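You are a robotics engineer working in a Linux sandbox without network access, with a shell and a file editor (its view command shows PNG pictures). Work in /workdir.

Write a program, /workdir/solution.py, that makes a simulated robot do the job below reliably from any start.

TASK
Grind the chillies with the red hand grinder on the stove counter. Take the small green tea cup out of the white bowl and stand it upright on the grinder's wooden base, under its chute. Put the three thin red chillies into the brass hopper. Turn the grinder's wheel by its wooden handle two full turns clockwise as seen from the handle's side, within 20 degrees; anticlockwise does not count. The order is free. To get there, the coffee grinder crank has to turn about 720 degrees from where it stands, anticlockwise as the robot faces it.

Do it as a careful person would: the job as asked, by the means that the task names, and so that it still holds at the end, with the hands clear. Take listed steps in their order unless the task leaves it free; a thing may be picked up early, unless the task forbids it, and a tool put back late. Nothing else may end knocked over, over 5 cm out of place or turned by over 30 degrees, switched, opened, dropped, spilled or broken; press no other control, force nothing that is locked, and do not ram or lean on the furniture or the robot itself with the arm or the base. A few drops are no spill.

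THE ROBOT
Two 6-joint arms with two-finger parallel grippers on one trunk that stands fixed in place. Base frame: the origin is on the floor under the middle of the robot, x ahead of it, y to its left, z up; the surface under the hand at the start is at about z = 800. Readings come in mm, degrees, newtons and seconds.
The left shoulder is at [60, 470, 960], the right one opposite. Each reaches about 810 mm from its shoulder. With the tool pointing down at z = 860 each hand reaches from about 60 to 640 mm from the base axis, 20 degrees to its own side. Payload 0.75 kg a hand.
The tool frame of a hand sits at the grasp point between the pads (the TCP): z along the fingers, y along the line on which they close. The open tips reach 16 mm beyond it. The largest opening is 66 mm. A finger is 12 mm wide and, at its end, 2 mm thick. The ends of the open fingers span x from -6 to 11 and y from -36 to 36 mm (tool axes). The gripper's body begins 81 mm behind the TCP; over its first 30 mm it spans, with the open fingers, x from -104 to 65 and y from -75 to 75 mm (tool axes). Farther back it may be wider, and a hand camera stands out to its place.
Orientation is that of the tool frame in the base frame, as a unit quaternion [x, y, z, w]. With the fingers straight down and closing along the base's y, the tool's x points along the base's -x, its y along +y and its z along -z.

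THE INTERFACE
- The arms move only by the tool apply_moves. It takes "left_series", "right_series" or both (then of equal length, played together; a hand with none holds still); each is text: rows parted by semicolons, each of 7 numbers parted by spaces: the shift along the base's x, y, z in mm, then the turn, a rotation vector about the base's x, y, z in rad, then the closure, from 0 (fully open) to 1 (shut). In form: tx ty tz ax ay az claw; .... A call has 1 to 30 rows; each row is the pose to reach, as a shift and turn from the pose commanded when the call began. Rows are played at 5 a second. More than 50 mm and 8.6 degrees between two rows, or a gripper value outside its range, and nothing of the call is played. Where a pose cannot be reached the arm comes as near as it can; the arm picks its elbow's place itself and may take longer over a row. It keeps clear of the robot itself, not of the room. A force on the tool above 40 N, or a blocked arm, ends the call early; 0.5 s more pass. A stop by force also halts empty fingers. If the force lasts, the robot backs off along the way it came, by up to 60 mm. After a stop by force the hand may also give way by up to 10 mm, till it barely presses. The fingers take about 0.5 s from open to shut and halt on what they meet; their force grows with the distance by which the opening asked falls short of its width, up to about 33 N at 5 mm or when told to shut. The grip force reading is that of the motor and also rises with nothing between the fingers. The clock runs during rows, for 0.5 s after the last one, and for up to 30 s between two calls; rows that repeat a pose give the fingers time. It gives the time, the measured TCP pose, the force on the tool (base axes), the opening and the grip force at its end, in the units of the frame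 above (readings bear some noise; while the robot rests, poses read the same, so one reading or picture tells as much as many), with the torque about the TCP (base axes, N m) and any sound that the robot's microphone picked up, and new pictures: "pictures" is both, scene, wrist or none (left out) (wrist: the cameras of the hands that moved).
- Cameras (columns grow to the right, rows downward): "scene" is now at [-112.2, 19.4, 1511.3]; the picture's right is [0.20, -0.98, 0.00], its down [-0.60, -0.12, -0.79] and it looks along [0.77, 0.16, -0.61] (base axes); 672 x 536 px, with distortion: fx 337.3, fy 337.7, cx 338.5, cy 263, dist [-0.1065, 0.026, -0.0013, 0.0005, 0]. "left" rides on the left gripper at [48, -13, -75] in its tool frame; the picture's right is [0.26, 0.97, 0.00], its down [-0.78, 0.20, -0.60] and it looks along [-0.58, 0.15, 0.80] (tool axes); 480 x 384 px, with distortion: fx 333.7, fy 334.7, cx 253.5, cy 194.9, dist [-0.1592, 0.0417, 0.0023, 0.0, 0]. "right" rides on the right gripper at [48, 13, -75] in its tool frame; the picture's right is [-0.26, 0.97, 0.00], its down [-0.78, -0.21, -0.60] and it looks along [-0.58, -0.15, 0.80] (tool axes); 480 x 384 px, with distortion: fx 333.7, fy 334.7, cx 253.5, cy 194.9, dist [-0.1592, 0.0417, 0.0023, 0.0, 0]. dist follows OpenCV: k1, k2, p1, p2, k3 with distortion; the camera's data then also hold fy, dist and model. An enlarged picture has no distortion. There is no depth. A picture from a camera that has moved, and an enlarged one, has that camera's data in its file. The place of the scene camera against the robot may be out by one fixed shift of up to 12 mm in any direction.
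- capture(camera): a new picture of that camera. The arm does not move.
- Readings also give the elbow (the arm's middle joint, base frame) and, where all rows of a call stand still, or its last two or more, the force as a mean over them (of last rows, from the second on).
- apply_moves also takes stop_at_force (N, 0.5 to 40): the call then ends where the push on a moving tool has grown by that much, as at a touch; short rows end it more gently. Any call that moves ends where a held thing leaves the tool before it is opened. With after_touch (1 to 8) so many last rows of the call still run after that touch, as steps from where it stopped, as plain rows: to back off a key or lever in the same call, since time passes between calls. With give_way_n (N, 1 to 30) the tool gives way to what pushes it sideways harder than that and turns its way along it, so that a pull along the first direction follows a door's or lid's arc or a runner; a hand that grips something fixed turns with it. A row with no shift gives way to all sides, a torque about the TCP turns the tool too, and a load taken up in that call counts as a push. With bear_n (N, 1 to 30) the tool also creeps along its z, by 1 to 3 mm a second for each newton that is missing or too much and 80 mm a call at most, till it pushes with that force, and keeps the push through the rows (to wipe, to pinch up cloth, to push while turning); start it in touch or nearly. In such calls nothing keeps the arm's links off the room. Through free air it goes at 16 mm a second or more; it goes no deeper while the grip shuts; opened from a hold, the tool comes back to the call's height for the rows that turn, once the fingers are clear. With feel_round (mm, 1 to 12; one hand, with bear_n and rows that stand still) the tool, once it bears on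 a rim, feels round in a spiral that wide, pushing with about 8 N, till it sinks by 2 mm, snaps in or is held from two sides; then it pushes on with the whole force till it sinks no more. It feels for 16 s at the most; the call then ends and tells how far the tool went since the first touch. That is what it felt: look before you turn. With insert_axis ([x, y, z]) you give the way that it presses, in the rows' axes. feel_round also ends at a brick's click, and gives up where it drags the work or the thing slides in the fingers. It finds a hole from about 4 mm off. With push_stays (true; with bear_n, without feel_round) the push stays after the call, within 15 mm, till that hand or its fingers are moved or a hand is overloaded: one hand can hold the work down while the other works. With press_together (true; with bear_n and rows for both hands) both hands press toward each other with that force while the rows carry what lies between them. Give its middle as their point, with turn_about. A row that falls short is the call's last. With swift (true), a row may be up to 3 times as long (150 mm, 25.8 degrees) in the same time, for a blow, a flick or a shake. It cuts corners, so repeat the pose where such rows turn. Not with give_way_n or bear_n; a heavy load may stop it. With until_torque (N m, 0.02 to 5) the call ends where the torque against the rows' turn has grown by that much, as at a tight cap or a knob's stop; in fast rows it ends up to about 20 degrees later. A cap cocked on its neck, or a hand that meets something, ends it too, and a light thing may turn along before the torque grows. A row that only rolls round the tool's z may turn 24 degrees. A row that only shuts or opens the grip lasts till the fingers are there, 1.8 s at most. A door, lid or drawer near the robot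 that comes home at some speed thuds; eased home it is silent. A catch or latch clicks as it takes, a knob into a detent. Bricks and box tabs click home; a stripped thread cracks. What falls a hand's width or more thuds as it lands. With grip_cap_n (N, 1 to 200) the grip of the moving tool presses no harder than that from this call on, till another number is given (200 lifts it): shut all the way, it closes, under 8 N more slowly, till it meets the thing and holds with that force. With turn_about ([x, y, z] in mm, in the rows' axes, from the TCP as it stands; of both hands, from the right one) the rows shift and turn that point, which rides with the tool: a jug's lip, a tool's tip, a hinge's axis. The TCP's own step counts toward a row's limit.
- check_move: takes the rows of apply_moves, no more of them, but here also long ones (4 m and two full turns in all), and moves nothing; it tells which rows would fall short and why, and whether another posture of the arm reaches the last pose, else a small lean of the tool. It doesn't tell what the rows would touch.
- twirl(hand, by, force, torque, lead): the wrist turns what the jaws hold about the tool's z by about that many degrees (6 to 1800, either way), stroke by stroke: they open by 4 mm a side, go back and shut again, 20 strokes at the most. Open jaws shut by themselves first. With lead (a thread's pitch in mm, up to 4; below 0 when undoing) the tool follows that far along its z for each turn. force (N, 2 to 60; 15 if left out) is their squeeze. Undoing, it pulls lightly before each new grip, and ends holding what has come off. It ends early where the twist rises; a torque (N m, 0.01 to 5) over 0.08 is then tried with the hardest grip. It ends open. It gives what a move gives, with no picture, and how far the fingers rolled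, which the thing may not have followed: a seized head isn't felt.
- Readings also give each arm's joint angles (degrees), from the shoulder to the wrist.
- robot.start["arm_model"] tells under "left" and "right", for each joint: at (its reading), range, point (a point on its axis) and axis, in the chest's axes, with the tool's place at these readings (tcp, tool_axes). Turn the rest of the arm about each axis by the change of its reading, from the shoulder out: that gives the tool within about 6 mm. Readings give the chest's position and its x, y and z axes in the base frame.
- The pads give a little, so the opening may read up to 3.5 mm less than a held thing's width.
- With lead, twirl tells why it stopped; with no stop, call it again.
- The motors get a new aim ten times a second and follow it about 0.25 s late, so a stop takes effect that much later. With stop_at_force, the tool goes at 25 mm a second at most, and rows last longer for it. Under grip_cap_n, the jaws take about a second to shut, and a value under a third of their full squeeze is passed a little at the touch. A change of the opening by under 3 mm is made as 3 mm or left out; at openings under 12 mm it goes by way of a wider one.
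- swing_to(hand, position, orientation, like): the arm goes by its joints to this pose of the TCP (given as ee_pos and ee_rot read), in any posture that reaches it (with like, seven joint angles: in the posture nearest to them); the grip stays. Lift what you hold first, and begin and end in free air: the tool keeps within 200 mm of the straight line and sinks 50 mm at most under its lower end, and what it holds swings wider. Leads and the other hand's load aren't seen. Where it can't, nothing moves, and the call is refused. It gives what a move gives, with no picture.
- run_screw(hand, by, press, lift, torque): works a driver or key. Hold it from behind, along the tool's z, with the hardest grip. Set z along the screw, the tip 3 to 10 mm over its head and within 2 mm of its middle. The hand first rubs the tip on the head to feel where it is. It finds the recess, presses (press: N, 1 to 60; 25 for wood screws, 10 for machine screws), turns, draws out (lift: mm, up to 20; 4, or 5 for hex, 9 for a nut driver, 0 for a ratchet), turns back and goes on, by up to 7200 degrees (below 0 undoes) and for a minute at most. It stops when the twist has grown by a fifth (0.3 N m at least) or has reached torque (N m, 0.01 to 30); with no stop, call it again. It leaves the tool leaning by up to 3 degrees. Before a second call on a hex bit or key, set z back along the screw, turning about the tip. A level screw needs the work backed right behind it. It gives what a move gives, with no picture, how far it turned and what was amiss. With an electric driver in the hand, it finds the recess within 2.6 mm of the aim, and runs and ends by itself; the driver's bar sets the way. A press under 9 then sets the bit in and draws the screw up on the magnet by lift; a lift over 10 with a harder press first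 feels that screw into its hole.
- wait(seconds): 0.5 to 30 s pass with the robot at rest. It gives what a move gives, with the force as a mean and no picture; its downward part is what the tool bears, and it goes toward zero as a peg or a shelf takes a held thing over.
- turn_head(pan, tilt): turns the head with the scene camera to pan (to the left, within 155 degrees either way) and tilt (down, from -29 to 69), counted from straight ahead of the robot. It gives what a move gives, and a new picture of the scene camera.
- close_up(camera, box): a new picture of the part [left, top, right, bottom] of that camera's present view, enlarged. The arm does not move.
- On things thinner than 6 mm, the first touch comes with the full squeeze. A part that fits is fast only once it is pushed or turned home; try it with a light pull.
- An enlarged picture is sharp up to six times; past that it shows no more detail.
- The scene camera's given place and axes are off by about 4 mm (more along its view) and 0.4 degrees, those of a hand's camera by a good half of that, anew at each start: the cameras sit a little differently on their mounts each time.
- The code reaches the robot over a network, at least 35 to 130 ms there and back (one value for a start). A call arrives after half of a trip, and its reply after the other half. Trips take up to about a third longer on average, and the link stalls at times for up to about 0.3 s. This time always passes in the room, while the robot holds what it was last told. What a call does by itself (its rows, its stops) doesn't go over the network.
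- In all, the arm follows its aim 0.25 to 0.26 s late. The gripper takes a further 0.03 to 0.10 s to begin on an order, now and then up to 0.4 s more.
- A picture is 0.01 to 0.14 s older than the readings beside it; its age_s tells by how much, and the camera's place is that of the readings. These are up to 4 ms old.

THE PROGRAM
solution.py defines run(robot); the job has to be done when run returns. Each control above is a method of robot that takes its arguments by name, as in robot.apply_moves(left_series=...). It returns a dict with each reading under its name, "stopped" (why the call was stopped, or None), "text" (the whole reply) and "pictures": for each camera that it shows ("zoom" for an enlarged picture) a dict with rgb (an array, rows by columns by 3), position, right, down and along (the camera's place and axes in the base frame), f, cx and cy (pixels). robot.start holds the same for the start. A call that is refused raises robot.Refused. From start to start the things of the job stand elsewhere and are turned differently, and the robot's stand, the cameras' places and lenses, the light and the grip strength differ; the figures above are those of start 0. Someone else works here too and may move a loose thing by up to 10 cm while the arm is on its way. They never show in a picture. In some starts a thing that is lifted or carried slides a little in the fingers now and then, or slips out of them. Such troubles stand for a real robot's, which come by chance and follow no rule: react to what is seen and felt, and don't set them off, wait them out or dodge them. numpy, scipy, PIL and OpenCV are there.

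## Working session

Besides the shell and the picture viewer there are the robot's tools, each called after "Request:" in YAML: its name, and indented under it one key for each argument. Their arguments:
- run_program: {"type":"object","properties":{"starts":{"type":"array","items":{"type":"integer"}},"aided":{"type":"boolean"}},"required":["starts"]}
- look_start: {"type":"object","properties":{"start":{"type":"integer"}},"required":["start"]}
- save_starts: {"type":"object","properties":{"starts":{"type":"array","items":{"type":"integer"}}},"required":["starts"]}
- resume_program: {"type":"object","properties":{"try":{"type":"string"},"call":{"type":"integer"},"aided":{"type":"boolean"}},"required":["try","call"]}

Start 0 reads:
t: 0.0
left_ee_pos: [300.5, 469.8, 1158.2]
left_ee_rot: [-0.001, 1.0, 0.001, -0.003]
left_force: [0.2, 0.0, -0.1]
left_wrist_torque: [0.01, -0.01, 0.04]
left_width: 66.1
left_finger_force: 0.1
left_joint angles: [0.1, -19.3, 0.0, 90.8, -0.1, 108.9, 0.1]
left_elbow: [16.9, 470.0, 1263.0]
right_ee_pos: [300.2, -469.7, 1158.4]
right_ee_rot: [0.001, 1.0, 0.001, -0.002]
right_force: [0.4, -0.5, -0.2]
right_wrist_torque: [0.02, -0.03, -0.02]
right_width: 66.1
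right_finger_force: 0.0
right_joint angles: [0.0, -19.3, 0.0, 90.8, 0.1, 108.9, 0.1]
right_elbow: [17.1, -470.0, 1263.0]
chest position: [-0.1, 0.1, 960.0]
chest axes: [[1.0, 0.0, 0.0], [0.0, 1.0, 0.0], [0.0, 0.0, 1.0]]
head pan, tilt: [11.6, 37.9]
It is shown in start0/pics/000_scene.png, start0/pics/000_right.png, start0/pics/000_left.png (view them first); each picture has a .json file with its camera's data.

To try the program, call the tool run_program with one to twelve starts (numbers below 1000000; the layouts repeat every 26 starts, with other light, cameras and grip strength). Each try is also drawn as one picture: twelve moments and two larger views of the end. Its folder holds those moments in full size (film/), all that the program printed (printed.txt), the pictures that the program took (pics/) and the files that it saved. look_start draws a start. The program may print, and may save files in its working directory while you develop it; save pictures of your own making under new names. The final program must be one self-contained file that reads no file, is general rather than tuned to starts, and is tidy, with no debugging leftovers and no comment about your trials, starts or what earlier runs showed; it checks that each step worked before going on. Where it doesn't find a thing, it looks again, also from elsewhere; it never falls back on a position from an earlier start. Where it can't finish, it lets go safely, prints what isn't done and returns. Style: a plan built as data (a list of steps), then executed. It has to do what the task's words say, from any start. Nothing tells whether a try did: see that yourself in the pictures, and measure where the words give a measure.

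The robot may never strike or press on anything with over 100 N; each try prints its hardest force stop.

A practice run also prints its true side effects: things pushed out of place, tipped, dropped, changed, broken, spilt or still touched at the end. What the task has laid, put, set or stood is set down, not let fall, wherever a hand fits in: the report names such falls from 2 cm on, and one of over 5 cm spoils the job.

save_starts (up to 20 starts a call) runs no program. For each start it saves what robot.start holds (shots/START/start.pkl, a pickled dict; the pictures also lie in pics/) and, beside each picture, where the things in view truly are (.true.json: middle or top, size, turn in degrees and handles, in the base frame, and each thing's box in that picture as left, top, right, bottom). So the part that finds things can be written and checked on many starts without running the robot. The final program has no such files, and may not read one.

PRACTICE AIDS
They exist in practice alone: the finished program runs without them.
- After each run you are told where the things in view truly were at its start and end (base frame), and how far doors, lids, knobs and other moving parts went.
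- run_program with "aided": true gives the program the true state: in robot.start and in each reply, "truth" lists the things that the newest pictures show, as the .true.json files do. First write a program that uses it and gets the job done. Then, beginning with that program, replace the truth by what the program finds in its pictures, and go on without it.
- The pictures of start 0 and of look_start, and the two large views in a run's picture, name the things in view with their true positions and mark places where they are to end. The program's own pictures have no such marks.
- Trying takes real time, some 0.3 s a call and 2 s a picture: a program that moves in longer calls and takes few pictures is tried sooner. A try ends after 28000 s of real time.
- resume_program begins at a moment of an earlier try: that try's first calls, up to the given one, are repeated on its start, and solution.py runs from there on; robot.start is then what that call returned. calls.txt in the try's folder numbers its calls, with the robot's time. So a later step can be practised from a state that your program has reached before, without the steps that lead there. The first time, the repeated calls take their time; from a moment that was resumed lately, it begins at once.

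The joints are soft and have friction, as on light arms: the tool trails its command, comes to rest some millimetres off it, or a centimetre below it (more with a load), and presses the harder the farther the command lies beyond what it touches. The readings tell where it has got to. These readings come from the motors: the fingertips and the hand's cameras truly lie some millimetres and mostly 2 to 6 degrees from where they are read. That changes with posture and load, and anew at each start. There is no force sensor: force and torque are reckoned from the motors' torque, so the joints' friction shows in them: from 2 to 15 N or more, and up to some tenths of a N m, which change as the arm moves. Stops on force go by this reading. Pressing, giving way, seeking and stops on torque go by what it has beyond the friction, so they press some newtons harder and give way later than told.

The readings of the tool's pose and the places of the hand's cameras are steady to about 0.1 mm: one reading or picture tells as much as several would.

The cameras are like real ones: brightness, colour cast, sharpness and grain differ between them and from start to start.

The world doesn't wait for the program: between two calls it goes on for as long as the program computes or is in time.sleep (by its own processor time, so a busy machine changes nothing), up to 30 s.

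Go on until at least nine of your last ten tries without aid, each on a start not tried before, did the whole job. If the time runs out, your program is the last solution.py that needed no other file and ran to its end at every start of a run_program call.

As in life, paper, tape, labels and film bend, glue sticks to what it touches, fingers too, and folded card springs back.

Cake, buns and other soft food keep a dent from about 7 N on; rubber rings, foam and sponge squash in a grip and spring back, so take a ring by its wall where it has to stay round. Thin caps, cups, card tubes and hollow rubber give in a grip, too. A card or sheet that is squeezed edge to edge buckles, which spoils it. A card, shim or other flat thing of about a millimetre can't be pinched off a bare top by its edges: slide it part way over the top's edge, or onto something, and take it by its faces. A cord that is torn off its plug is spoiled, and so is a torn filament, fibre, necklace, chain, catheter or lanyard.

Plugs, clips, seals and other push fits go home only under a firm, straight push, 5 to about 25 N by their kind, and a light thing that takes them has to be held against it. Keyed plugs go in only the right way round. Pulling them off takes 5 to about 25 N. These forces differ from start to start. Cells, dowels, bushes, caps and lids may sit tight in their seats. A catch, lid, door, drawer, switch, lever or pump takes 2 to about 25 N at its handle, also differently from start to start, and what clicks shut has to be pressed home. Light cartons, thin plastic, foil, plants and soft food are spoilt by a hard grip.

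```bash
cd /workdir; ls -laR . | head -50; cat start0/pics/*.json; nproc; python3 -V; pip list 2>/dev/null
```

```text
.:
total 16
drwxr-xr-x  4 agent agent 4096 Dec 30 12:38 .
drwxr-xr-x 22 root  root  4096 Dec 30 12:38 ..
drwxr-xr-x  2 agent agent 4096 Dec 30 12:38 pics
drwxr-xr-x  3 agent agent 4096 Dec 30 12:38 start0

./pics:
total 8
drwxr-xr-x 2 agent agent 4096 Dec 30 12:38 .
drwxr-xr-x 4 agent agent 4096 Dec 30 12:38 ..

./start0:
total 12
drwxr-xr-x 3 agent agent 4096 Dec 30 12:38 .
drwxr-xr-x 4 agent agent 4096 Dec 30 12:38 ..
drwxr-xr-x 2 agent agent 4096 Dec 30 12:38 pics

./start0/pics:
total 1112
drwxr-xr-x 2 agent agent   4096 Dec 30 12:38 .
drwxr-xr-x 3 agent agent   4096 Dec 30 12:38 ..
-rw-r--r-- 1 agent agent    270 Jan  1  1970 000_left.json
-rw-r--r-- 1 agent agent 270241 Jan  1  1970 000_left.png
-rw-r--r-- 1 agent agent    274 Jan  1  1970 000_right.json
-rw-r--r-- 1 agent agent 285158 Jan  1  1970 000_right.png
-rw-r--r-- 1 agent agent    274 Jan  1  1970 000_scene.json
-rw-r--r-- 1 agent agent 559483 Jan  1  1970 000_scene.png
{"position": [254.4, 457.8, 1233.1], "right": [-0.2573, 0.9663, 0.0021], "down": [0.7803, 0.2063, 0.5904], "along": [0.5701, 0.1535, -0.807], "f": 333.7, "cx": 253.5, "cy": 194.9, "fy": 334.7, "dist": [-0.1592, 0.0417, 0.0023, 0.0, 0], "model": "radial", "age_s": 0.101}{"position": [252.5, -455.9, 1234.8], "right": [0.2575, 0.9663, -0.0013], "down": [0.7801, -0.2071, 0.5904], "along": [0.5702, -0.1531, -0.8071], "f": 333.7, "cx": 253.5, "cy": 194.9, "fy": 334.7, "dist": [-0.1592, 0.0417, 0.0023, 0.0, 0], "model": "radial", "age_s": 0.075}{"position": [-112.2, 19.4, 1511.3], "right": [0.2006, -0.9797, 0.0], "down": [-0.6024, -0.1233, -0.7886], "along": [0.7726, 0.1582, -0.6149], "f": 337.3, "cx": 338.5, "cy": 263.0, "fy": 337.7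, "dist": [-0.1065, 0.026, -0.0013, 0.0005, 0], "model": "radial", "age_s": 0.101}2
Python 3.13.15
```

View /workdir/start0/pics/000_scene.png

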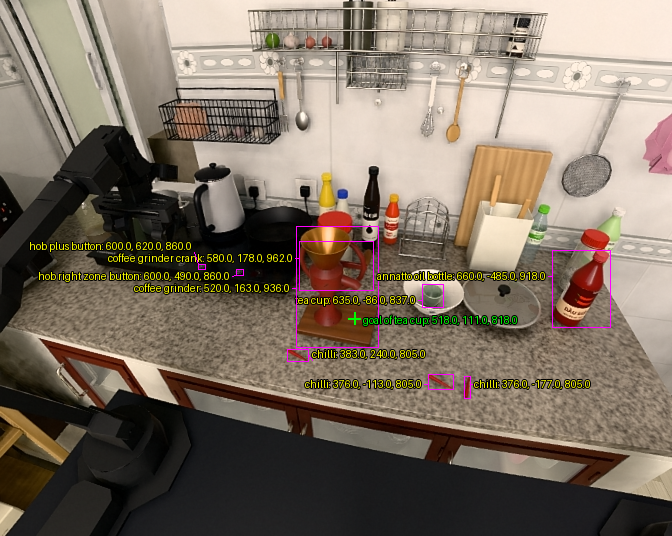

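View /workdir/start0/pics/000_left.png

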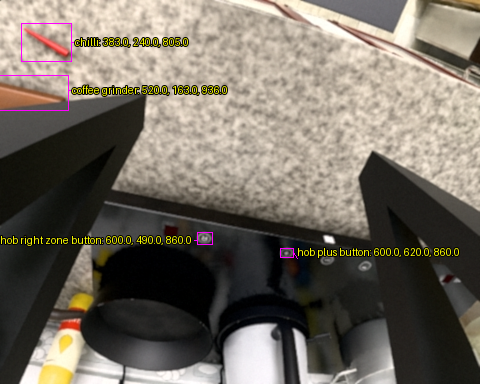

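View /workdir/start0/pics/000_right.png

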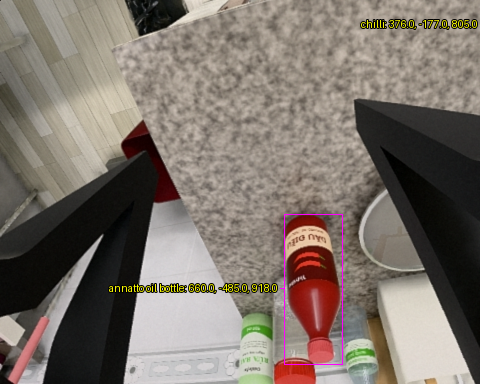

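Request:
save_starts:
  starts: [0,1,2,3,4,5,6,7,8,9,10,11,12]

```text
shots/0: start.pkl, pics/000_scene.true.json, pics/000_right.true.json, pics/000_left.true.json
shots/1: start.pkl, pics/000_scene.true.json, pics/000_right.true.json, pics/000_left.true.json
shots/2: start.pkl, pics/000_scene.true.json, pics/000_right.true.json, pics/000_left.true.json
shots/3: start.pkl, pics/000_scene.true.json, pics/000_right.true.json, pics/000_left.true.json
shots/4: start.pkl, pics/000_scene.true.json, pics/000_right.true.json, pics/000_left.true.json
shots/5: start.pkl, pics/000_scene.true.json, pics/000_right.true.json, pics/000_left.true.json
shots/6: start.pkl, pics/000_scene.true.json, pics/000_right.true.json, pics/000_left.true.json
shots/7: start.pkl, pics/000_scene.true.json, pics/000_right.true.json, pics/000_left.true.json
shots/8: start.pkl, pics/000_scene.true.json, pics/000_right.true.json, pics/000_left.true.json
shots/9: start.pkl, pics/000_scene.true.json, pics/000_right.true.json, pics/000_left.true.json
shots/10: start.pkl, pics/000_scene.true.json, pics/000_right.true.json, pics/000_left.true.json
shots/11: start.pkl, pics/000_scene.true.json, pics/000_right.true.json, pics/000_left.true.json
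shots/12: start.pkl, pics/000_scene.true.json, pics/000_right.true.json, pics/000_left.true.json
```

```bash
cd /workdir; ls -R shots | head -40; python3 -c "
import numpy, scipy, cv2, PIL; print(numpy.__version__, scipy.__version__, cv2.__version__, PIL.__version__)"; python3 -c "import matplotlib" ; free -g
```

```text
shots:
0
1
10
11
12
2
3
4
5
6
7
8
9

shots/0:
pics
start.pkl

shots/0/pics:
000_left.json
000_left.png
000_left.true.json
000_right.json
000_right.png
000_right.true.json
000_scene.json
000_scene.png
000_scene.true.json

shots/1:
pics
start.pkl

shots/1/pics:
000_left.json
000_left.png
000_left.true.json
000_right.json
000_right.png
2.3.5 1.16.1 4.12.0 12.3.0
               total        used        free      shared  buff/cache   available
Mem:               3           0           3           0           0           3
Swap:              0           0           0Traceback (most recent call last):
  File "<string>", line 1, in <module>
    import matplotlib
ModuleNotFoundError: No module named 'matplotlib'
```

Request:
save_starts:
  starts: [13,14,15,16,17,18,19,20,21,22,23,24,25]

```text
shots/13: start.pkl, pics/000_scene.true.json, pics/000_right.true.json, pics/000_left.true.json
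shots/14: start.pkl, pics/000_scene.true.json, pics/000_right.true.json, pics/000_left.true.json
shots/15: start.pkl, pics/000_scene.true.json, pics/000_right.true.json, pics/000_left.true.json
shots/16: start.pkl, pics/000_scene.true.json, pics/000_right.true.json, pics/000_left.true.json
shots/17: start.pkl, pics/000_scene.true.json, pics/000_right.true.json, pics/000_left.true.json
shots/18: start.pkl, pics/000_scene.true.json, pics/000_right.true.json, pics/000_left.true.json
shots/19: start.pkl, pics/000_scene.true.json, pics/000_right.true.json, pics/000_left.true.json
shots/20: start.pkl, pics/000_scene.true.json, pics/000_right.true.json, pics/000_left.true.json
shots/21: start.pkl, pics/000_scene.true.json, pics/000_right.true.json, pics/000_left.true.json
shots/22: start.pkl, pics/000_scene.true.json, pics/000_right.true.json, pics/000_left.true.json
shots/23: start.pkl, pics/000_scene.true.json, pics/000_right.true.json, pics/000_left.true.json
shots/24: start.pkl, pics/000_scene.true.json, pics/000_right.true.json, pics/000_left.true.json
shots/25: start.pkl, pics/000_scene.true.json, pics/000_right.true.json, pics/000_left.true.json
```

```bash
cd /workdir; cat shots/0/pics/000_scene.true.json; echo; python3 -c "
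import pickle
d=pickle.load(open('shots/0/start.pkl','rb'))
for k,v in d.items():
    if k=='pictures':
        for c,p in v.items(): print(c,{a:(b if a!='rgb' else b.shape) for a,b in p.items()})
    else: print(k,':',v)
"
```

```text
{"time_s": 0.0, "things": [{"name": "tea cup", "centre": [635.0, -86.0, 837.0], "size": [60.0, 60.0, 45.0], "yaw": -90.0, "tilt": 0, "foot_top_z": [814.0, 859.0], "box": [422, 284, 443, 307]}, {"name": "coffee grinder chute", "top": [518.0, 111.0, 818.0], "size": [80.0, 80.0], "yaw": -2.0}, {"name": "chilli", "centre": [376.0, -113.0, 805.0], "size": [60.0, 10.0, 10.0], "yaw": -116.0, "tilt": 0, "foot_top_z": [800.0, 810.0], "box": [428, 374, 453, 389]}, {"name": "coffee grinder", "centre": [520.0, 163.0, 936.0], "size": [140.0, 200.0, 271.0], "yaw": -2.0, "tilt": 0, "foot_top_z": [800.0, 1071.0], "box": [296, 226, 378, 347]}, {"name": "chilli", "centre": [383.0, 240.0, 805.0], "size": [60.0, 10.0, 10.0], "yaw": -110.0, "tilt": 0, "foot_top_z": [800.0, 810.0], "box": [287, 349, 308, 361]}, {"name": "chilli", "centre": [376.0, -177.0, 805.0], "size": [60.0, 10.0, 10.0], "yaw": -12.0, "tilt": 0, "foot_top_z": [800.0, 810.0], "box": [464, 376, 470, 398]}, {"name": "coffee grinder crank", "centre": [580.0, 178.0, 962.0], "handles": [[614.0, 105.0, 962.0]], "moves": "turns", "axis": [1.0, -0.03, 0.0], "pivot": [565.0, 192.0, 962.0], "now": 0.1, "shut_open": [0.0, 360.0], "box": [299, 241, 373, 290]}, {"name": "hob right zone button", "centre": [600.0, 490.0, 860.0], "handles": [[600.0, 490.0, 861.0]], "moves": "slides", "axis": [0.0, 0.0, -1.0], "now": -0.0, "shut_open": [0.0, 2.0], "box": [236, 269, 243, 275]}, {"name": "annatto oil bottle", "centre": [660.0, -485.0, 918.0], "size": [76.0, 76.0, 235.0], "yaw": -90.0, "tilt": 0, "foot_top_z":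 [800.0, 1035.0], "box": [552, 250, 610, 327]}, {"name": "hob plus button", "centre": [600.0, 620.0, 860.0], "handles": [[600.0, 620.0, 861.0]], "moves": "slides", "axis": [0.0, 0.0, -1.0], "now": -0.0, "shut_open": [0.0, 2.0], "box": [198, 264, 205, 269]}]}
stopped : None
text : t: 0.0
left_ee_pos: [300.5, 469.8, 1158.2]
left_ee_rot: [-0.001, 1.0, 0.001, -0.003]
left_force: [0.2, 0.0, -0.1]
left_wrist_torque: [0.01, -0.01, 0.04]
left_width: 66.1
left_finger_force: 0.1
left_joint angles: [0.1, -19.3, 0.0, 90.8, -0.1, 108.9, 0.1]
left_elbow: [16.9, 470.0, 1263.0]
right_ee_pos: [300.2, -469.7, 1158.4]
right_ee_rot: [0.001, 1.0, 0.001, -0.002]
right_force: [0.4, -0.5, -0.2]
right_wrist_torque: [0.02, -0.03, -0.02]
right_width: 66.1
right_finger_force: 0.0
right_joint angles: [0.0, -19.3, 0.0, 90.8, 0.1, 108.9, 0.1]
right_elbow: [17.1, -470.0, 1263.0]
chest position: [-0.1, 0.1, 960.0]
chest axes: [[1.0, 0.0, 0.0], [0.0, 1.0, 0.0], [0.0, 0.0, 1.0]]
head pan, tilt: [11.6, 37.9]
t : 0.0
left_ee_pos : [300.5, 469.8, 1158.2]
left_ee_rot : [-0.001, 1.0, 0.001, -0.003]
left_force : [0.2, 0.0, -0.1]
left_wrist_torque : [0.01, -0.01, 0.04]
left_width : 66.1
left_finger_force : 0.1
left_joint angles : [0.1, -19.3, 0.0, 90.8, -0.1, 108.9, 0.1]
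left_elbow : [16.9, 470.0, 1263.0]
right_ee_pos : [300.2, -469.7, 1158.4]
right_ee_rot : [0.001, 1.0, 0.001, -0.002]
right_force : [0.4, -0.5, -0.2]
right_wrist_torque : [0.02, -0.03, -0.02]
right_width : 66.1
right_finger_force : 0.0
right_joint angles : [0.0, -19.3, 0.0, 90.8, 0.1, 108.9, 0.1]
right_elbow : [17.1, -470.0, 1263.0]
chest position : [-0.1, 0.1, 960.0]
chest axes : [[1.0, 0.0, 0.0], [0.0, 1.0, 0.0], [0.0, 0.0, 1.0]]
head pan, tilt : [11.6, 37.9]
scene {'position': array([-112.2,   19.4, 1511.3]), 'right': array([ 0.2006, -0.9797,  0.    ]), 'down': array([-0.6024, -0.1233, -0.7886]), 'along': array([ 0.7726,  0.1582, -0.6149]), 'f': 337.3, 'cx': 338.5, 'cy': 263.0, 'fy': 337.7, 'dist': array([-0.1065,  0.026 , -0.0013,  0.0005,  0.    ]), 'model': 'radial', 'age_s': 0.101, 'rgb': (536, 672, 3)}
right {'position': array([ 252.5, -455.9, 1234.8]), 'right': array([ 0.2575,  0.9663, -0.0013]), 'down': array([ 0.7801, -0.2071,  0.5904]), 'along': array([ 0.5702, -0.1531, -0.8071]), 'f': 333.7, 'cx': 253.5, 'cy': 194.9, 'fy': 334.7, 'dist': array([-0.1592,  0.0417,  0.0023,  0.    ,  0.    ]), 'model': 'radial', 'age_s': 0.075, 'rgb': (384, 480, 3)}
left {'position': array([ 254.4,  457.8, 1233.1]), 'right': array([-0.2573,  0.9663,  0.0021]), 'down': array([0.7803, 0.2063, 0.5904]), 'along': array([ 0.5701,  0.1535, -0.807 ]), 'f': 333.7, 'cx': 253.5, 'cy': 194.9, 'fy': 334.7, 'dist': array([-0.1592,  0.0417,  0.0023,  0.    ,  0.    ]), 'model': 'radial', 'age_s': 0.101, 'rgb': (384, 480, 3)}
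arm_model : {'left': {'at': [0.11, -19.25, 0.0, 90.77, -0.09, 108.89, 0.09], 'range': [[-175.0, 175.0], [-104.0, 70.0], [0.0, 0.0], [2.0, 178.0], [-175.0, 175.0], [-105.0, 126.0], [-175.0, 175.0]], 'point': [[60.0, 470.0, -48.1], [60.0, 470.0, 0.0], [60.0, 470.0, 0.0], [17.3, 470.1, 302.9], [207.0, 469.7, 366.3], [301.8, 469.5, 398.0], [301.1, 469.7, 293.2]], 'axis': [[0.0, 0.0, -1.0], [0.0019, 1.0, 0.0], [0.0, 0.0, 0.0], [0.0019, 1.0, 0.0], [-0.9484, 0.0018, -0.317], [0.0014, 1.0, 0.0014], [0.0071, -0.0014, 1.0]], 'slides': [False, False, False, False, False, False, False], 'tcp': [300.5, 469.8, 198.2], 'tool_axes': [[-1.0, -0.001, 0.0063], [-0.001, 1.0, 0.0015], [-0.0063, 0.0014, -1.0]]}, 'right': {'at': [0.0, -19.3, 0.0, 90.75, 0.08, 108.94, 0.09], 'range': [[-175.0, 175.0], [-104.0, 70.0], [0.0, 0.0], [2.0, 178.0], [-175.0, 175.0], [-105.0, 126.0], [-175.0, 175.0]], 'point': [[60.0, -470.0, -48.0], [60.0, -470.0, 0.0], [60.0, -470.0, 0.0], [17.1, -470.0, 302.8], [206.7, -470.0, 366.4], [301.5, -470.0, 398.2], [300.8, -469.9, 293.5]], 'axis': [[0.0, 0.0, 1.0], [0.0, 1.0, 0.0], [0.0, 0.0, 0.0], [0.0, 1.0, 0.0], [0.9481, 0.0, 0.318], [-0.0004, 1.0, 0.0014], [-0.0069, 0.0014, -1.0]], 'slides': [False, False, False, False, False, False, False], 'tcp': [300.2, -469.7, 198.5], 'tool_axes': [[-1.0, 0.0018, 0.0061], [0.0018, 1.0, 0.0014], [-0.0061, 0.0014, -1.0]]}}
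```

```bash
cd /workdir; cat > t1.py <<'E'
import json,pickle,numpy as np
for s in range(26):
    d=pickle.load(open(f'shots/{s}/start.pkl','rb'))
    T=json.load(open(f'shots/{s}/pics/000_scene.true.json'))['things']
    print(s, 'head',d['head pan, tilt'], 'cam',d['pictures']['scene']['position'], 'L',d['left_ee_pos'],'chest',d['chest position'])
    for t in T:
        n=t['name']
        if n=='coffee grinder': print('   G',t['centre'],t['yaw'],t['size'],end='')
    for t in T:
        n=t['name']
        if n=='coffee grinder chute': print(' chute',t['top'],end='')
    for t in T:
        n=t['name']
        if n=='coffee grinder crank': print(' crank h',t['handles'],t['pivot'],t['axis'],t['now'])
    for t in T:
        n=t['name']
        if n=='tea cup': print('   cup',t['centre'],t['size'],end='')
    for t in T:
        n=t['name']
        if n=='chilli': print(' ch',t['centre'][:2],t['yaw'],end='')
    print([ (t['name'],t['centre'][:2]) for t in T if t['name'] not in ('chilli','tea cup') and 'grinder' not in t['name'] and 'plus' not in t['name']])
E
python3 t1.py
```

```text
0 head [11.6, 37.9] cam [-112.2   19.4 1511.3] L [300.5, 469.8, 1158.2] chest [-0.1, 0.1, 960.0]
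   G [520.0, 163.0, 936.0] -2.0 [140.0, 200.0, 271.0] chute [518.0, 111.0, 818.0] crank h [[614.0, 105.0, 962.0]] [565.0, 192.0, 962.0] [1.0, -0.03, 0.0] 0.1
   cup [635.0, -86.0, 837.0] [60.0, 60.0, 45.0] ch [376.0, -113.0] -116.0 ch [383.0, 240.0] -110.0 ch [376.0, -177.0] -12.0[('hob right zone button', [600.0, 490.0]), ('annatto oil bottle', [660.0, -485.0])]
1 head [12.2, 47.7] cam [-121.    18.6 1495.4] L [300.1, 469.6, 1158.6] chest [-0.1, 0.0, 960.1]
   G [402.0, 109.0, 936.0] 36.0 [140.0, 200.0, 271.0] chute [432.0, 66.0, 818.0] crank h [[512.0, 120.0, 962.0]] [420.0, 159.0, 962.0] [0.81, 0.58, 0.0] 0.1
   cup [635.0, -86.0, 837.0] [60.0, 60.0, 45.0] ch [502.0, -129.0] 94.0 ch [513.0, 365.0] -75.0 ch [469.0, -277.0] 136.0[('hob right zone button', [600.0, 490.0]), ('annatto oil bottle', [660.0, -485.0])]
2 head [-9.1, 35.9] cam [-109.9  -15.6 1514.8] L [300.4, 470.2, 1158.7] chest [0.2, 0.0, 960.0]
   G [507.0, 99.0, 936.0] -90.0 [140.0, 200.0, 271.0] chute [455.0, 99.0, 818.0] crank h [[453.0, 3.0, 962.0]] [537.0, 55.0, 962.0] [0.01, -1.0, 0.0] 0.1
   cup [635.0, -86.0, 837.0] [60.0, 60.0, 45.0] ch [430.0, -198.0] 66.0 ch [332.0, 215.0] -175.0 ch [468.0, -124.0] 128.0[('hob right zone button', [600.0, 490.0]), ('annatto oil bottle', [660.0, -485.0])]
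3 head [8.0, 51.6] cam [-124.1   11.7 1489.7] L [300.7, 470.2, 1157.9] chest [-0.0, 0.1, 960.1]
   G [389.0, 77.0, 936.0] -47.0 [140.0, 200.0, 271.0] chute [351.0, 42.0, 818.0] crank h [[415.0, -30.0, 962.0]] [441.0, 66.0, 962.0] [0.69, -0.73, 0.0] 0.1
   cup [635.0, -86.0, 837.0] [60.0, 60.0, 45.0] ch [438.0, -254.0] -79.0 ch [527.0, 239.0] 168.0 ch [404.0, -123.0] 89.0[('hob right zone button', [600.0, 490.0]), ('annatto oil bottle', [660.0, -485.0])]
4 head [3.5, 45.7] cam [-117.1    5.4 1498.6] L [300.4, 470.7, 1157.8] chest [-0.0, 0.1, 960.0]
   G [520.0, 30.0, 936.0] -90.0 [140.0, 200.0, 271.0] chute [468.0, 30.0, 818.0] crank h [[465.0, -66.0, 962.0]] [550.0, -14.0, 962.0] [0.0, -1.0, 0.0] 0.1
   cup [685.0, -136.0, 837.0] [60.0, 60.0, 45.0] ch [581.0, -315.0] 109.0 ch [557.0, 251.0] 51.0 ch [539.0, -199.0] 66.0[]
5 head [-17.0, 54.4] cam [-130.1  -23.5 1485.6] L [300.4, 469.6, 1158.3] chest [0.1, 0.0, 960.0]
   G [413.0, 4.0, 936.0] -30.0 [140.0, 200.0, 271.0] chute [387.0, -41.0, 818.0] crank h [[468.0, -92.0, 962.0]] [466.0, 8.0, 962.0] [0.87, -0.5, 0.0] 0.1
   cup [635.0, -186.0, 837.0] [60.0, 60.0, 45.0] ch [481.0, -355.0] 155.0 ch [552.0, 175.0] 43.0 ch [374.0, -263.0] 128.0[('hob right zone button', [600.0, 390.0]), ('hob power button', [600.0, 590.0])]
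6 head [-2.9, 48.5] cam [-120.    -4.4 1494.2] L [300.6, 469.6, 1158.2] chest [-0.1, 0.0, 960.0]
   G [437.0, -9.0, 936.0] -9.0 [140.0, 200.0, 271.0] chute [429.0, -60.0, 818.0] crank h [[523.0, -78.0, 962.0]] [485.0, 14.0, 962.0] [0.99, -0.16, 0.0] 0.1
   cup [685.0, -136.0, 837.0] [60.0, 60.0, 45.0] ch [452.0, -235.0] -141.0 ch [467.0, 150.0] 105.0 ch [473.0, -293.0] -15.0[]
7 head [4.6, 40.9] cam [-112.9    7.6 1506.2] L [300.4, 470.4, 1157.8] chest [-0.0, 0.1, 960.0]
   G [427.0, -70.0, 936.0] -149.0 [140.0, 200.0, 271.0] chute [400.0, -26.0, 818.0] crank h [[316.0, -73.0, 962.0]] [404.0, -119.0, 962.0] [-0.86, -0.52, 0.0] 0.1
   cup [635.0, -186.0, 837.0] [60.0, 60.0, 45.0] ch [493.0, -314.0] 155.0 ch [441.0, 103.0] -145.0 ch [511.0, -254.0] -170.0[('hob right zone button', [600.0, 390.0]), ('hob power button', [600.0, 590.0])]
8 head [-3.8, 48.8] cam [-120.4   -5.9 1493.7] L [300.5, 470.1, 1158.0] chest [0.0, 0.2, 960.2]
   G [470.0, 30.0, 936.0] -90.0 [140.0, 200.0, 271.0] chute [418.0, 30.0, 818.0] crank h [[415.0, -66.0, 962.0]] [500.0, -14.0, 962.0] [0.0, -1.0, 0.0] 0.1
   cup [635.0, -136.0, 837.0] [60.0, 60.0, 45.0] ch [432.0, -191.0] 10.0 ch [483.0, 136.0] -140.0 ch [371.0, -94.0] 33.0[('hob right zone button', [600.0, 440.0]), ('annatto oil bottle', [660.0, -535.0])]
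9 head [-4.6, 42.4] cam [-114.3   -7.5 1503.8] L [300.0, 469.6, 1158.3] chest [0.2, 0.1, 960.1]
   G [485.0, -59.0, 936.0] 180.0 [140.0, 200.0, 271.0] crank h [[390.0, -3.0, 962.0]] [441.0, -89.0, 962.0] [-1.0, 0.01, 0.0] 0.1
   cup [735.0, -186.0, 837.0] [60.0, 60.0, 45.0] ch [559.0, -291.0] -75.0 ch [638.0, 198.0] -4.0 ch [584.0, -362.0] -129.0[]
10 head [-12.6, 33.8] cam [-109.7  -21.9 1518.4] L [300.8, 469.9, 1158.4] chest [0.0, -0.1, 960.1]
   G [520.0, 30.0, 936.0] -90.0 [140.0, 200.0, 271.0] chute [468.0, 30.0, 818.0] crank h [[465.0, -66.0, 962.0]] [550.0, -14.0, 962.0] [0.0, -1.0, 0.0] 0.1
   cup [685.0, -136.0, 837.0] [60.0, 60.0, 45.0] ch [541.0, -311.0] 178.0 ch [512.0, 208.0] -141.0 ch [483.0, -69.0] -159.0[]
11 head [-20.4, 48.0] cam [-124.9  -30.6 1494.9] L [300.5, 469.8, 1157.5] chest [0.0, 0.0, 960.0]
   G [503.0, 15.0, 936.0] -98.0 [140.0, 200.0, 271.0] chute [452.0, 23.0, 818.0] crank h [[435.0, -72.0, 962.0]] [527.0, -33.0, 962.0] [-0.14, -0.99, 0.0] 0.1
   cup [635.0, -186.0, 837.0] [60.0, 60.0, 45.0] ch [462.0, -351.0] -45.0 ch [525.0, 161.0] 114.0 ch [367.0, -228.0] 111.0[('hob right zone button', [600.0, 390.0]), ('hob power button', [600.0, 590.0])]
12 head [-7.1, 47.0] cam [-119.   -10.9 1496.6] L [300.4, 469.9, 1157.7] chest [-0.1, -0.1, 959.9]
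   G [508.0, -21.0, 936.0] -105.0 [140.0, 200.0, 271.0] chute [458.0, -7.0, 818.0] crank h [[430.0, -99.0, 962.0]] [525.0, -71.0, 962.0] [-0.27, -0.96, 0.0] 0.1
   cup [685.0, -236.0, 837.0] [60.0, 60.0, 45.0] ch [518.0, -207.0] -64.0 ch [571.0, 125.0] -172.0 ch [496.0, -283.0] -163.0[]
13 head [-4.5, 51.7] cam [-123.7   -6.5 1489.4] L [300.4, 470.7, 1158.0] chest [-0.0, 0.0, 960.0]
   G [458.0, 18.0, 936.0] -93.0 [140.0, 200.0, 271.0] chute [406.0, 20.0, 818.0] crank h [[398.0, -76.0, 962.0]] [486.0, -28.0, 962.0] [-0.05, -1.0, 0.0] 0.1
   cup [685.0, -136.0, 837.0] [60.0, 60.0, 45.0] ch [523.0, -215.0] -8.0 ch [484.0, 197.0] 92.0 ch [436.0, -202.0] 101.0[]
14 head [-10.0, 39.0] cam [-112.5  -16.6 1509.4] L [300.1, 469.5, 1158.0] chest [-0.1, 0.1, 959.9]
   G [446.0, -32.0, 936.0] -42.0 [140.0, 200.0, 271.0] chute [411.0, -71.0, 818.0] crank h [[480.0, -137.0, 962.0]] [499.0, -40.0, 962.0] [0.74, -0.67, 0.0] 0.1
   cup [685.0, -136.0, 837.0] [60.0, 60.0, 45.0] ch [511.0, -341.0] 171.0 ch [490.0, 173.0] -59.0 ch [487.0, -224.0] 119.0[]
15 head [1.6, 44.5] cam [-115.9    2.5 1500.4] L [300.5, 470.3, 1157.9] chest [0.0, -0.0, 960.0]
   G [390.0, 59.0, 936.0] -29.0 [140.0, 200.0, 271.0] chute [365.0, 13.0, 818.0] crank h [[448.0, -36.0, 962.0]] [443.0, 64.0, 962.0] [0.88, -0.48, 0.0] 0.1
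   cup [635.0, -86.0, 837.0] [60.0, 60.0, 45.0] ch [459.0, -117.0] -86.0 ch [482.0, 335.0] -56.0 ch [347.0, -105.0] 45.0[('hob right zone button', [600.0, 490.0]), ('annatto oil bottle', [660.0, -485.0])]
16 head [-22.6, 51.6] cam [-129.7  -32.2 1489.6] L [300.4, 469.6, 1158.2] chest [0.1, 0.1, 960.1]
   G [400.0, -91.0, 936.0] -74.0 [140.0, 200.0, 271.0] chute [350.0, -106.0, 818.0] crank h [[374.0, -199.0, 962.0]] [441.0, -125.0, 962.0] [0.28, -0.96, 0.0] 0.1
   cup [635.0, -286.0, 837.0] [60.0, 60.0, 45.0] ch [379.0, -369.0] 89.0 ch [465.0, 26.0] 178.0 ch [468.0, -246.0] -102.0[('hob power button', [600.0, 490.0]), ('hob minus button', [600.0, 560.0])]
17 head [-9.0, 51.4] cam [-124.1  -13.2 1489.8] L [300.2, 470.3, 1158.5] chest [-0.0, -0.1, 960.0]
   G [412.0, -29.0, 936.0] -68.0 [140.0, 200.0, 271.0] chute [364.0, -48.0, 818.0] crank h [[397.0, -139.0, 962.0]] [456.0, -59.0, 962.0] [0.37, -0.93, 0.0] 0.1
   cup [635.0, -136.0, 837.0] [60.0, 60.0, 45.0] ch [391.0, -270.0] -50.0 ch [534.0, 237.0] -166.0 ch [400.0, -171.0] -40.0[('hob right zone button', [600.0, 440.0])]
18 head [6.2, 47.0] cam [-118.8    9.6 1496.5] L [300.6, 469.7, 1157.7] chest [0.1, -0.0, 960.0]
   G [428.0, 29.0, 936.0] -23.0 [140.0, 200.0, 271.0] chute [408.0, -18.0, 818.0] crank h [[495.0, -59.0, 962.0]] [480.0, 40.0, 962.0] [0.92, -0.39, 0.0] 0.1
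   cup [635.0, -86.0, 837.0] [60.0, 60.0, 45.0] ch [408.0, -283.0] -165.0 ch [506.0, 209.0] 47.0 ch [343.0, -218.0] -46.0[('hob right zone button', [600.0, 490.0]), ('annatto oil bottle', [660.0, -485.0])]
19 head [9.2, 44.0] cam [-116.5   14.6 1501.3] L [300.4, 470.1, 1158.0] chest [-0.1, 0.1, 959.9]
   G [440.0, 157.0, 936.0] 33.0 [140.0, 200.0, 271.0] chute [468.0, 113.0, 818.0] crank h [[551.0, 163.0, 962.0]] [461.0, 206.0, 962.0] [0.84, 0.54, 0.0] 0.1
   cup [635.0, -86.0, 837.0] [60.0, 60.0, 45.0] ch [445.0, -209.0] -72.0 ch [528.0, 339.0] 150.0 ch [496.0, -37.0] -62.0[('hob right zone button', [600.0, 490.0]), ('annatto oil bottle', [660.0, -485.0])]
20 head [47.9, 38.6] cam [-142.5   71.4 1510. ] L [66.0, 733.7, 1154.7] chest [0.0, -0.1, 960.0]
   G [120.0, 870.0, 936.0] 0.0 [140.0, 200.0, 271.0] chute [120.0, 818.0, 818.0] crank h [[216.0, 815.0, 962.0]] [164.0, 900.0, 962.0] [1.0, 0.0, 0.0] 0.1
 ch [403.0, 799.0] -52.0 ch [3.0, 780.0] 135.0 ch [227.0, 882.0] 86.0[('stock powder jar lid', [-8.0, 1090.0]), ('stock powder jar', [-8.0, 1090.0])]
21 head [-2.3, 47.5] cam [-118.9   -3.5 1495.7] L [300.4, 469.9, 1158.0] chest [-0.2, 0.1, 959.9]
   G [520.0, 80.0, 936.0] -90.0 [140.0, 200.0, 271.0] chute [468.0, 80.0, 818.0] crank h [[465.0, -16.0, 962.0]] [550.0, 36.0, 962.0] [0.0, -1.0, 0.0] 0.1
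   cup [685.0, -86.0, 837.0] [60.0, 60.0, 45.0] ch [561.0, -338.0] -83.0 ch [474.0, 212.0] 31.0 ch [438.0, -81.0] 80.0[]
22 head [-17.9, 47.8] cam [-123.5  -27.  1495.2] L [300.5, 470.3, 1158.3] chest [0.1, -0.2, 960.1]
   G [436.0, 28.0, 936.0] -118.0 [140.0, 200.0, 271.0] chute [390.0, 52.0, 818.0] crank h [[343.0, -31.0, 962.0]] [442.0, -25.0, 962.0] [-0.47, -0.88, 0.0] 0.1
   cup [685.0, -86.0, 837.0] [60.0, 60.0, 45.0] ch [492.0, -294.0] 171.0 ch [501.0, 212.0] 145.0 ch [367.0, -118.0] 141.0[]
23 head [-11.2, 57.8] cam [-132.4  -14.8 1480.9] L [300.0, 470.5, 1158.0] chest [-0.1, -0.1, 960.1]
   G [359.0, 108.0, 936.0] -12.0 [140.0, 200.0, 271.0] chute [349.0, 57.0, 818.0] crank h [[442.0, 34.0, 962.0]] [408.0, 128.0, 962.0] [0.98, -0.2, 0.0] 0.1
   cup [585.0, -136.0, 837.0] [60.0, 60.0, 45.0] ch [318.0, -270.0] -9.0 ch [501.0, 188.0] -31.0 ch [372.0, -107.0] -98.0[('hob right zone button', [550.0, 440.0]), ('annatto oil bottle', [610.0, -535.0]), ('hob power button', [550.0, 640.0])]
24 head [-21.2, 46.8] cam [-124.1  -32.2 1496.9] L [300.6, 470.3, 1157.6] chest [-0.0, 0.1, 959.9]
   G [454.0, -72.0, 936.0] -154.0 [140.0, 200.0, 271.0] chute [431.0, -25.0, 818.0] crank h [[344.0, -64.0, 962.0]] [427.0, -118.0, 962.0] [-0.9, -0.43, 0.0] 0.1
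   cup [685.0, -236.0, 837.0] [60.0, 60.0, 45.0] ch [445.0, -342.0] -161.0 ch [431.0, 110.0] -117.0 ch [470.0, -292.0] -17.0[]
25 head [-10.8, 52.4] cam [-125.7  -15.5 1488.5] L [300.7, 469.5, 1157.8] chest [-0.0, -0.1, 960.1]
   G [480.0, -12.0, 936.0] -47.0 [140.0, 200.0, 271.0] chute [442.0, -48.0, 818.0] crank h [[504.0, -120.0, 962.0]] [532.0, -24.0, 962.0] [0.68, -0.74, 0.0] 0.1
   cup [735.0, -136.0, 837.0] [60.0, 60.0, 45.0] ch [474.0, -276.0] 122.0 ch [457.0, 213.0] 73.0 ch [610.0, -195.0] 12.0[]
```

```bash
cd /workdir; cat > t2.py <<'E'
import pickle,numpy as np,cv2
ims=[]
for s in range(26):
    d=pickle.load(open(f'shots/{s}/start.pkl','rb'))
    im=d['pictures']['scene']['rgb'][:,:,::-1].copy()
    cv2.putText(im,str(s),(10,30),0,1,(0,255,0),2)
    ims.append(im)
for k in range(2):
    sub=ims[k*6:k*6+6]
    cv2.imwrite(f'm{k}.png',np.vstack([np.hstack(sub[:3]),np.hstack(sub[3:])]))
E
python3 t2.py
```

```text
(no output)
```

View /workdir/m0.png

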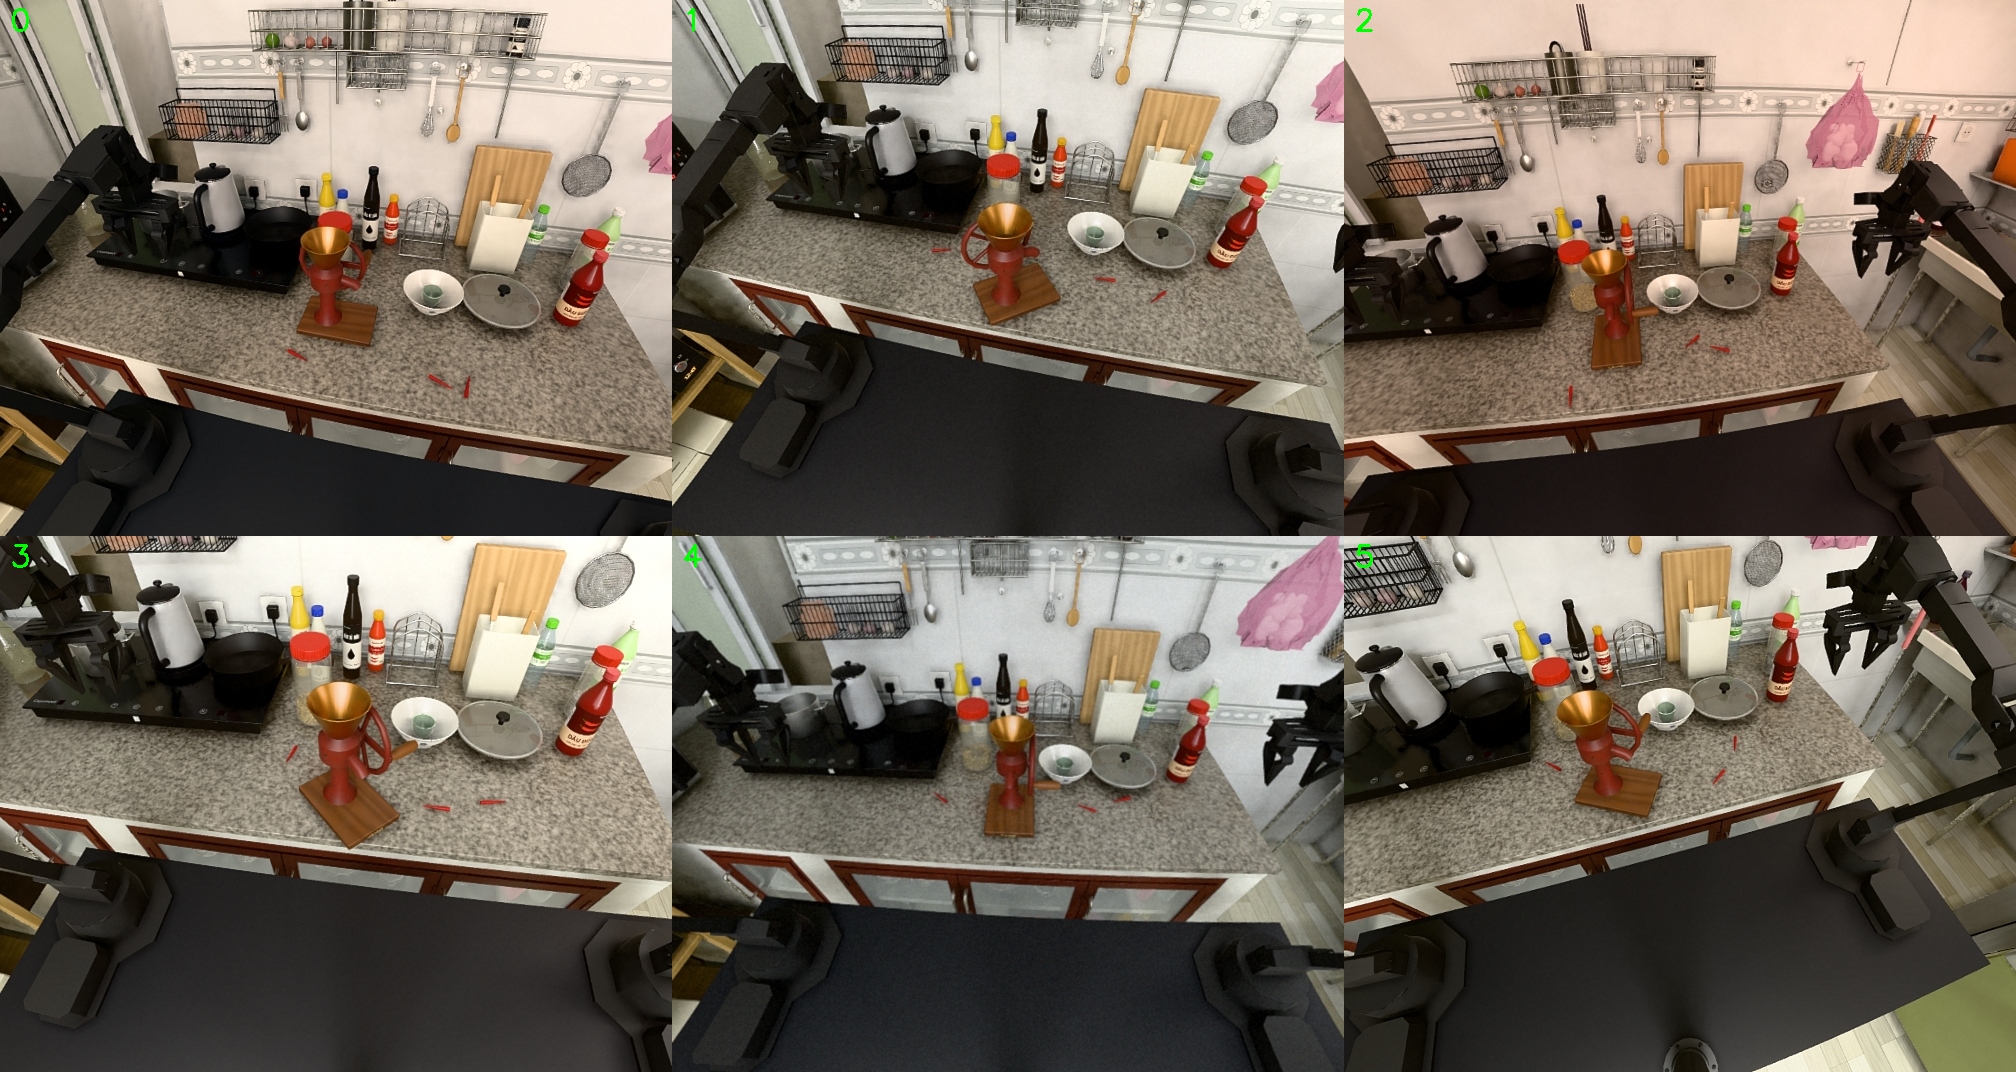

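```bash
cd /workdir; cat > t2.py <<'E'
import pickle,numpy as np,cv2
ims=[]
for s in [7,9,20,24,16,23]:
    d=pickle.load(open(f'shots/{s}/start.pkl','rb'))
    im=d['pictures']['scene']['rgb'][:,:,::-1].copy()
    cv2.putText(im,str(s),(10,30),0,1,(0,255,0),2)
    ims.append(im)
cv2.imwrite(f'm0.png',np.vstack([np.hstack(ims[:3]),np.hstack(ims[3:])]))
d=pickle.load(open(f'shots/20/start.pkl','rb'))
print(d['text'])
E
python3 t2.py; cat shots/20/pics/000_*.true.json
```

```text
t: 0.0
left_ee_pos: [66.0, 733.7, 1154.7]
left_ee_rot: [0.0, 1.0, -0.008, 0.0]
left_force: [0.5, 0.1, -0.4]
left_wrist_torque: [0.05, -0.01, 0.03]
left_width: 65.9
left_finger_force: 0.3
left_joint angles: [-88.7, -14.9, 0.0, 87.7, -0.1, 108.1, -88.7]
left_elbow: [59.8, 450.0, 1265.2]
right_ee_pos: [300.9, -469.7, 1158.3]
right_ee_rot: [-0.002, 1.0, 0.001, -0.002]
right_force: [0.1, 0.1, -1.6]
right_wrist_torque: [-0.02, -0.02, -0.02]
right_width: 65.9
right_finger_force: 0.0
right_joint angles: [0.0, -19.2, 0.0, 90.7, 0.1, 108.9, -0.2]
right_elbow: [18.3, -470.1, 1262.9]
chest position: [0.0, -0.1, 960.0]
chest axes: [[1.0, 0.0, 0.0], [0.0, 1.0, 0.0], [0.0, 0.0, 1.0]]
head pan, tilt: [47.9, 38.6]
{"time_s": 0.0, "things": [{"name": "coffee grinder chute", "top": [120.0, 818.0, 818.0], "size": [80.0, 80.0], "yaw": 0.0}, {"name": "chilli", "centre": [403.0, 799.0, 805.0], "size": [60.0, 10.0, 10.0], "yaw": -52.0, "tilt": 0, "foot_top_z": [800.0, 810.0], "box": [216, 236, 250, 248]}, {"name": "coffee grinder", "centre": [120.0, 870.0, 936.0], "size": [140.0, 200.0, 271.0], "yaw": 0.0, "tilt": 0, "foot_top_z": [800.0, 1071.0], "box": [254, 23, 516, 302]}, {"name": "chilli", "centre": [3.0, 780.0, 805.0], "size": [60.0, 10.0, 10.0], "yaw": 135.0, "tilt": 0, "foot_top_z": [800.0, 810.0], "box": [283,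 -23, 327, 2]}, {"name": "chilli", "centre": [227.0, 882.0, 805.0], "size": [60.0, 10.0, 10.0], "yaw": 86.0, "tilt": 0, "foot_top_z": [800.0, 810.0], "box": [298, 161, 336, 177]}, {"name": "coffee grinder crank", "centre": [179.0, 887.0, 962.0], "handles": [[216.0, 815.0, 962.0]], "moves": "turns", "axis": [1.0, 0.0, 0.0], "pivot": [164.0, 900.0, 962.0], "now": 0.1, "shut_open": [0.0, 360.0], "box": [269, 158, 359, 260]}, {"name": "stock powder jar lid", "centre": [-8.0, 1090.0, 1015.0], "size": [96.0, 95.0, 24.0], "yaw": 0.0, "tilt": 0, "foot_top_z": [1003.0, 1027.0]}, {"name": "stock powder jar", "centre": [-8.0, 1090.0, 912.0], "size": [100.0, 100.0, 223.0], "yaw": 0.0, "tilt": 0, "foot_top_z": [800.0, 1023.0], "box": [485, 36, 515, 111]}]}{"time_s": 0.0, "things": [{"name": "coffee grinder chute", "top": [120.0, 818.0, 818.0], "size": [80.0, 80.0], "yaw": 0.0}, {"name": "chilli", "centre": [403.0, 799.0, 805.0], "size": [60.0, 10.0, 10.0], "yaw": -52.0, "tilt": 0, "foot_top_z": [800.0, 810.0]}, {"name": "coffee grinder", "centre": [120.0, 870.0, 936.0], "size": [140.0, 200.0, 271.0], "yaw": 0.0, "tilt": 0, "foot_top_z": [800.0, 1071.0]}, {"name": "chilli", "centre": [3.0, 780.0, 805.0], "size": [60.0, 10.0, 10.0], "yaw": 135.0, "tilt": 0, "foot_top_z": [800.0, 810.0]}, {"name": "chilli", "centre": [227.0, 882.0, 805.0], "size": [60.0, 10.0, 10.0], "yaw": 86.0, "tilt": 0, "foot_top_z": [800.0, 810.0]}, {"name": "coffee grinder crank", "centre": [179.0, 887.0, 962.0], "handles": [[216.0, 815.0, 962.0]], "moves": "turns", "axis": [1.0, 0.0, 0.0], "pivot": [164.0, 900.0, 962.0], "now": 0.1, "shut_open": [0.0, 360.0]}, {"name": "stock powder jar lid", "centre": [-8.0, 1090.0, 1015.0], "size": [96.0, 95.0, 24.0], "yaw": 0.0, "tilt": 0, "foot_top_z": [1003.0, 1027.0]}, {"name":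 "stock powder jar", "centre": [-8.0, 1090.0, 912.0], "size": [100.0, 100.0, 223.0], "yaw": 0.0, "tilt": 0, "foot_top_z": [800.0, 1023.0]}]}{"time_s": 0.0, "things": [{"name": "coffee grinder chute", "top": [120.0, 818.0, 818.0], "size": [80.0, 80.0], "yaw": 0.0}, {"name": "chilli", "centre": [403.0, 799.0, 805.0], "size": [60.0, 10.0, 10.0], "yaw": -52.0, "tilt": 0, "foot_top_z": [800.0, 810.0], "box": [311, 257, 327, 259]}, {"name": "coffee grinder", "centre": [120.0, 870.0, 936.0], "size": [140.0, 200.0, 271.0], "yaw": 0.0, "tilt": 0, "foot_top_z": [800.0, 1071.0], "box": [198, 202, 274, 310]}, {"name": "chilli", "centre": [3.0, 780.0, 805.0], "size": [60.0, 10.0, 10.0], "yaw": 135.0, "tilt": 0, "foot_top_z": [800.0, 810.0], "box": [211, 313, 231, 317]}, {"name": "chilli", "centre": [227.0, 882.0, 805.0], "size": [60.0, 10.0, 10.0], "yaw": 86.0, "tilt": 0, "foot_top_z": [800.0, 810.0]}, {"name": "coffee grinder crank", "centre": [179.0, 887.0, 962.0], "handles": [[216.0, 815.0, 962.0]], "moves": "turns", "axis": [1.0, 0.0, 0.0], "pivot": [164.0, 900.0, 962.0], "now": 0.1, "shut_open": [0.0, 360.0], "box": [234, 222, 258, 261]}, {"name": "stock powder jar lid", "centre": [-8.0, 1090.0, 1015.0], "size": [96.0, 95.0, 24.0], "yaw": 0.0, "tilt": 0, "foot_top_z": [1003.0, 1027.0], "box": [145, 208, 178, 230]}, {"name": "stock powder jar", "centre": [-8.0, 1090.0, 912.0], "size": [100.0, 100.0, 223.0], "yaw": 0.0, "tilt": 0, "foot_top_z": [800.0, 1023.0], "box": [148, 221, 196, 277]}]}
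```

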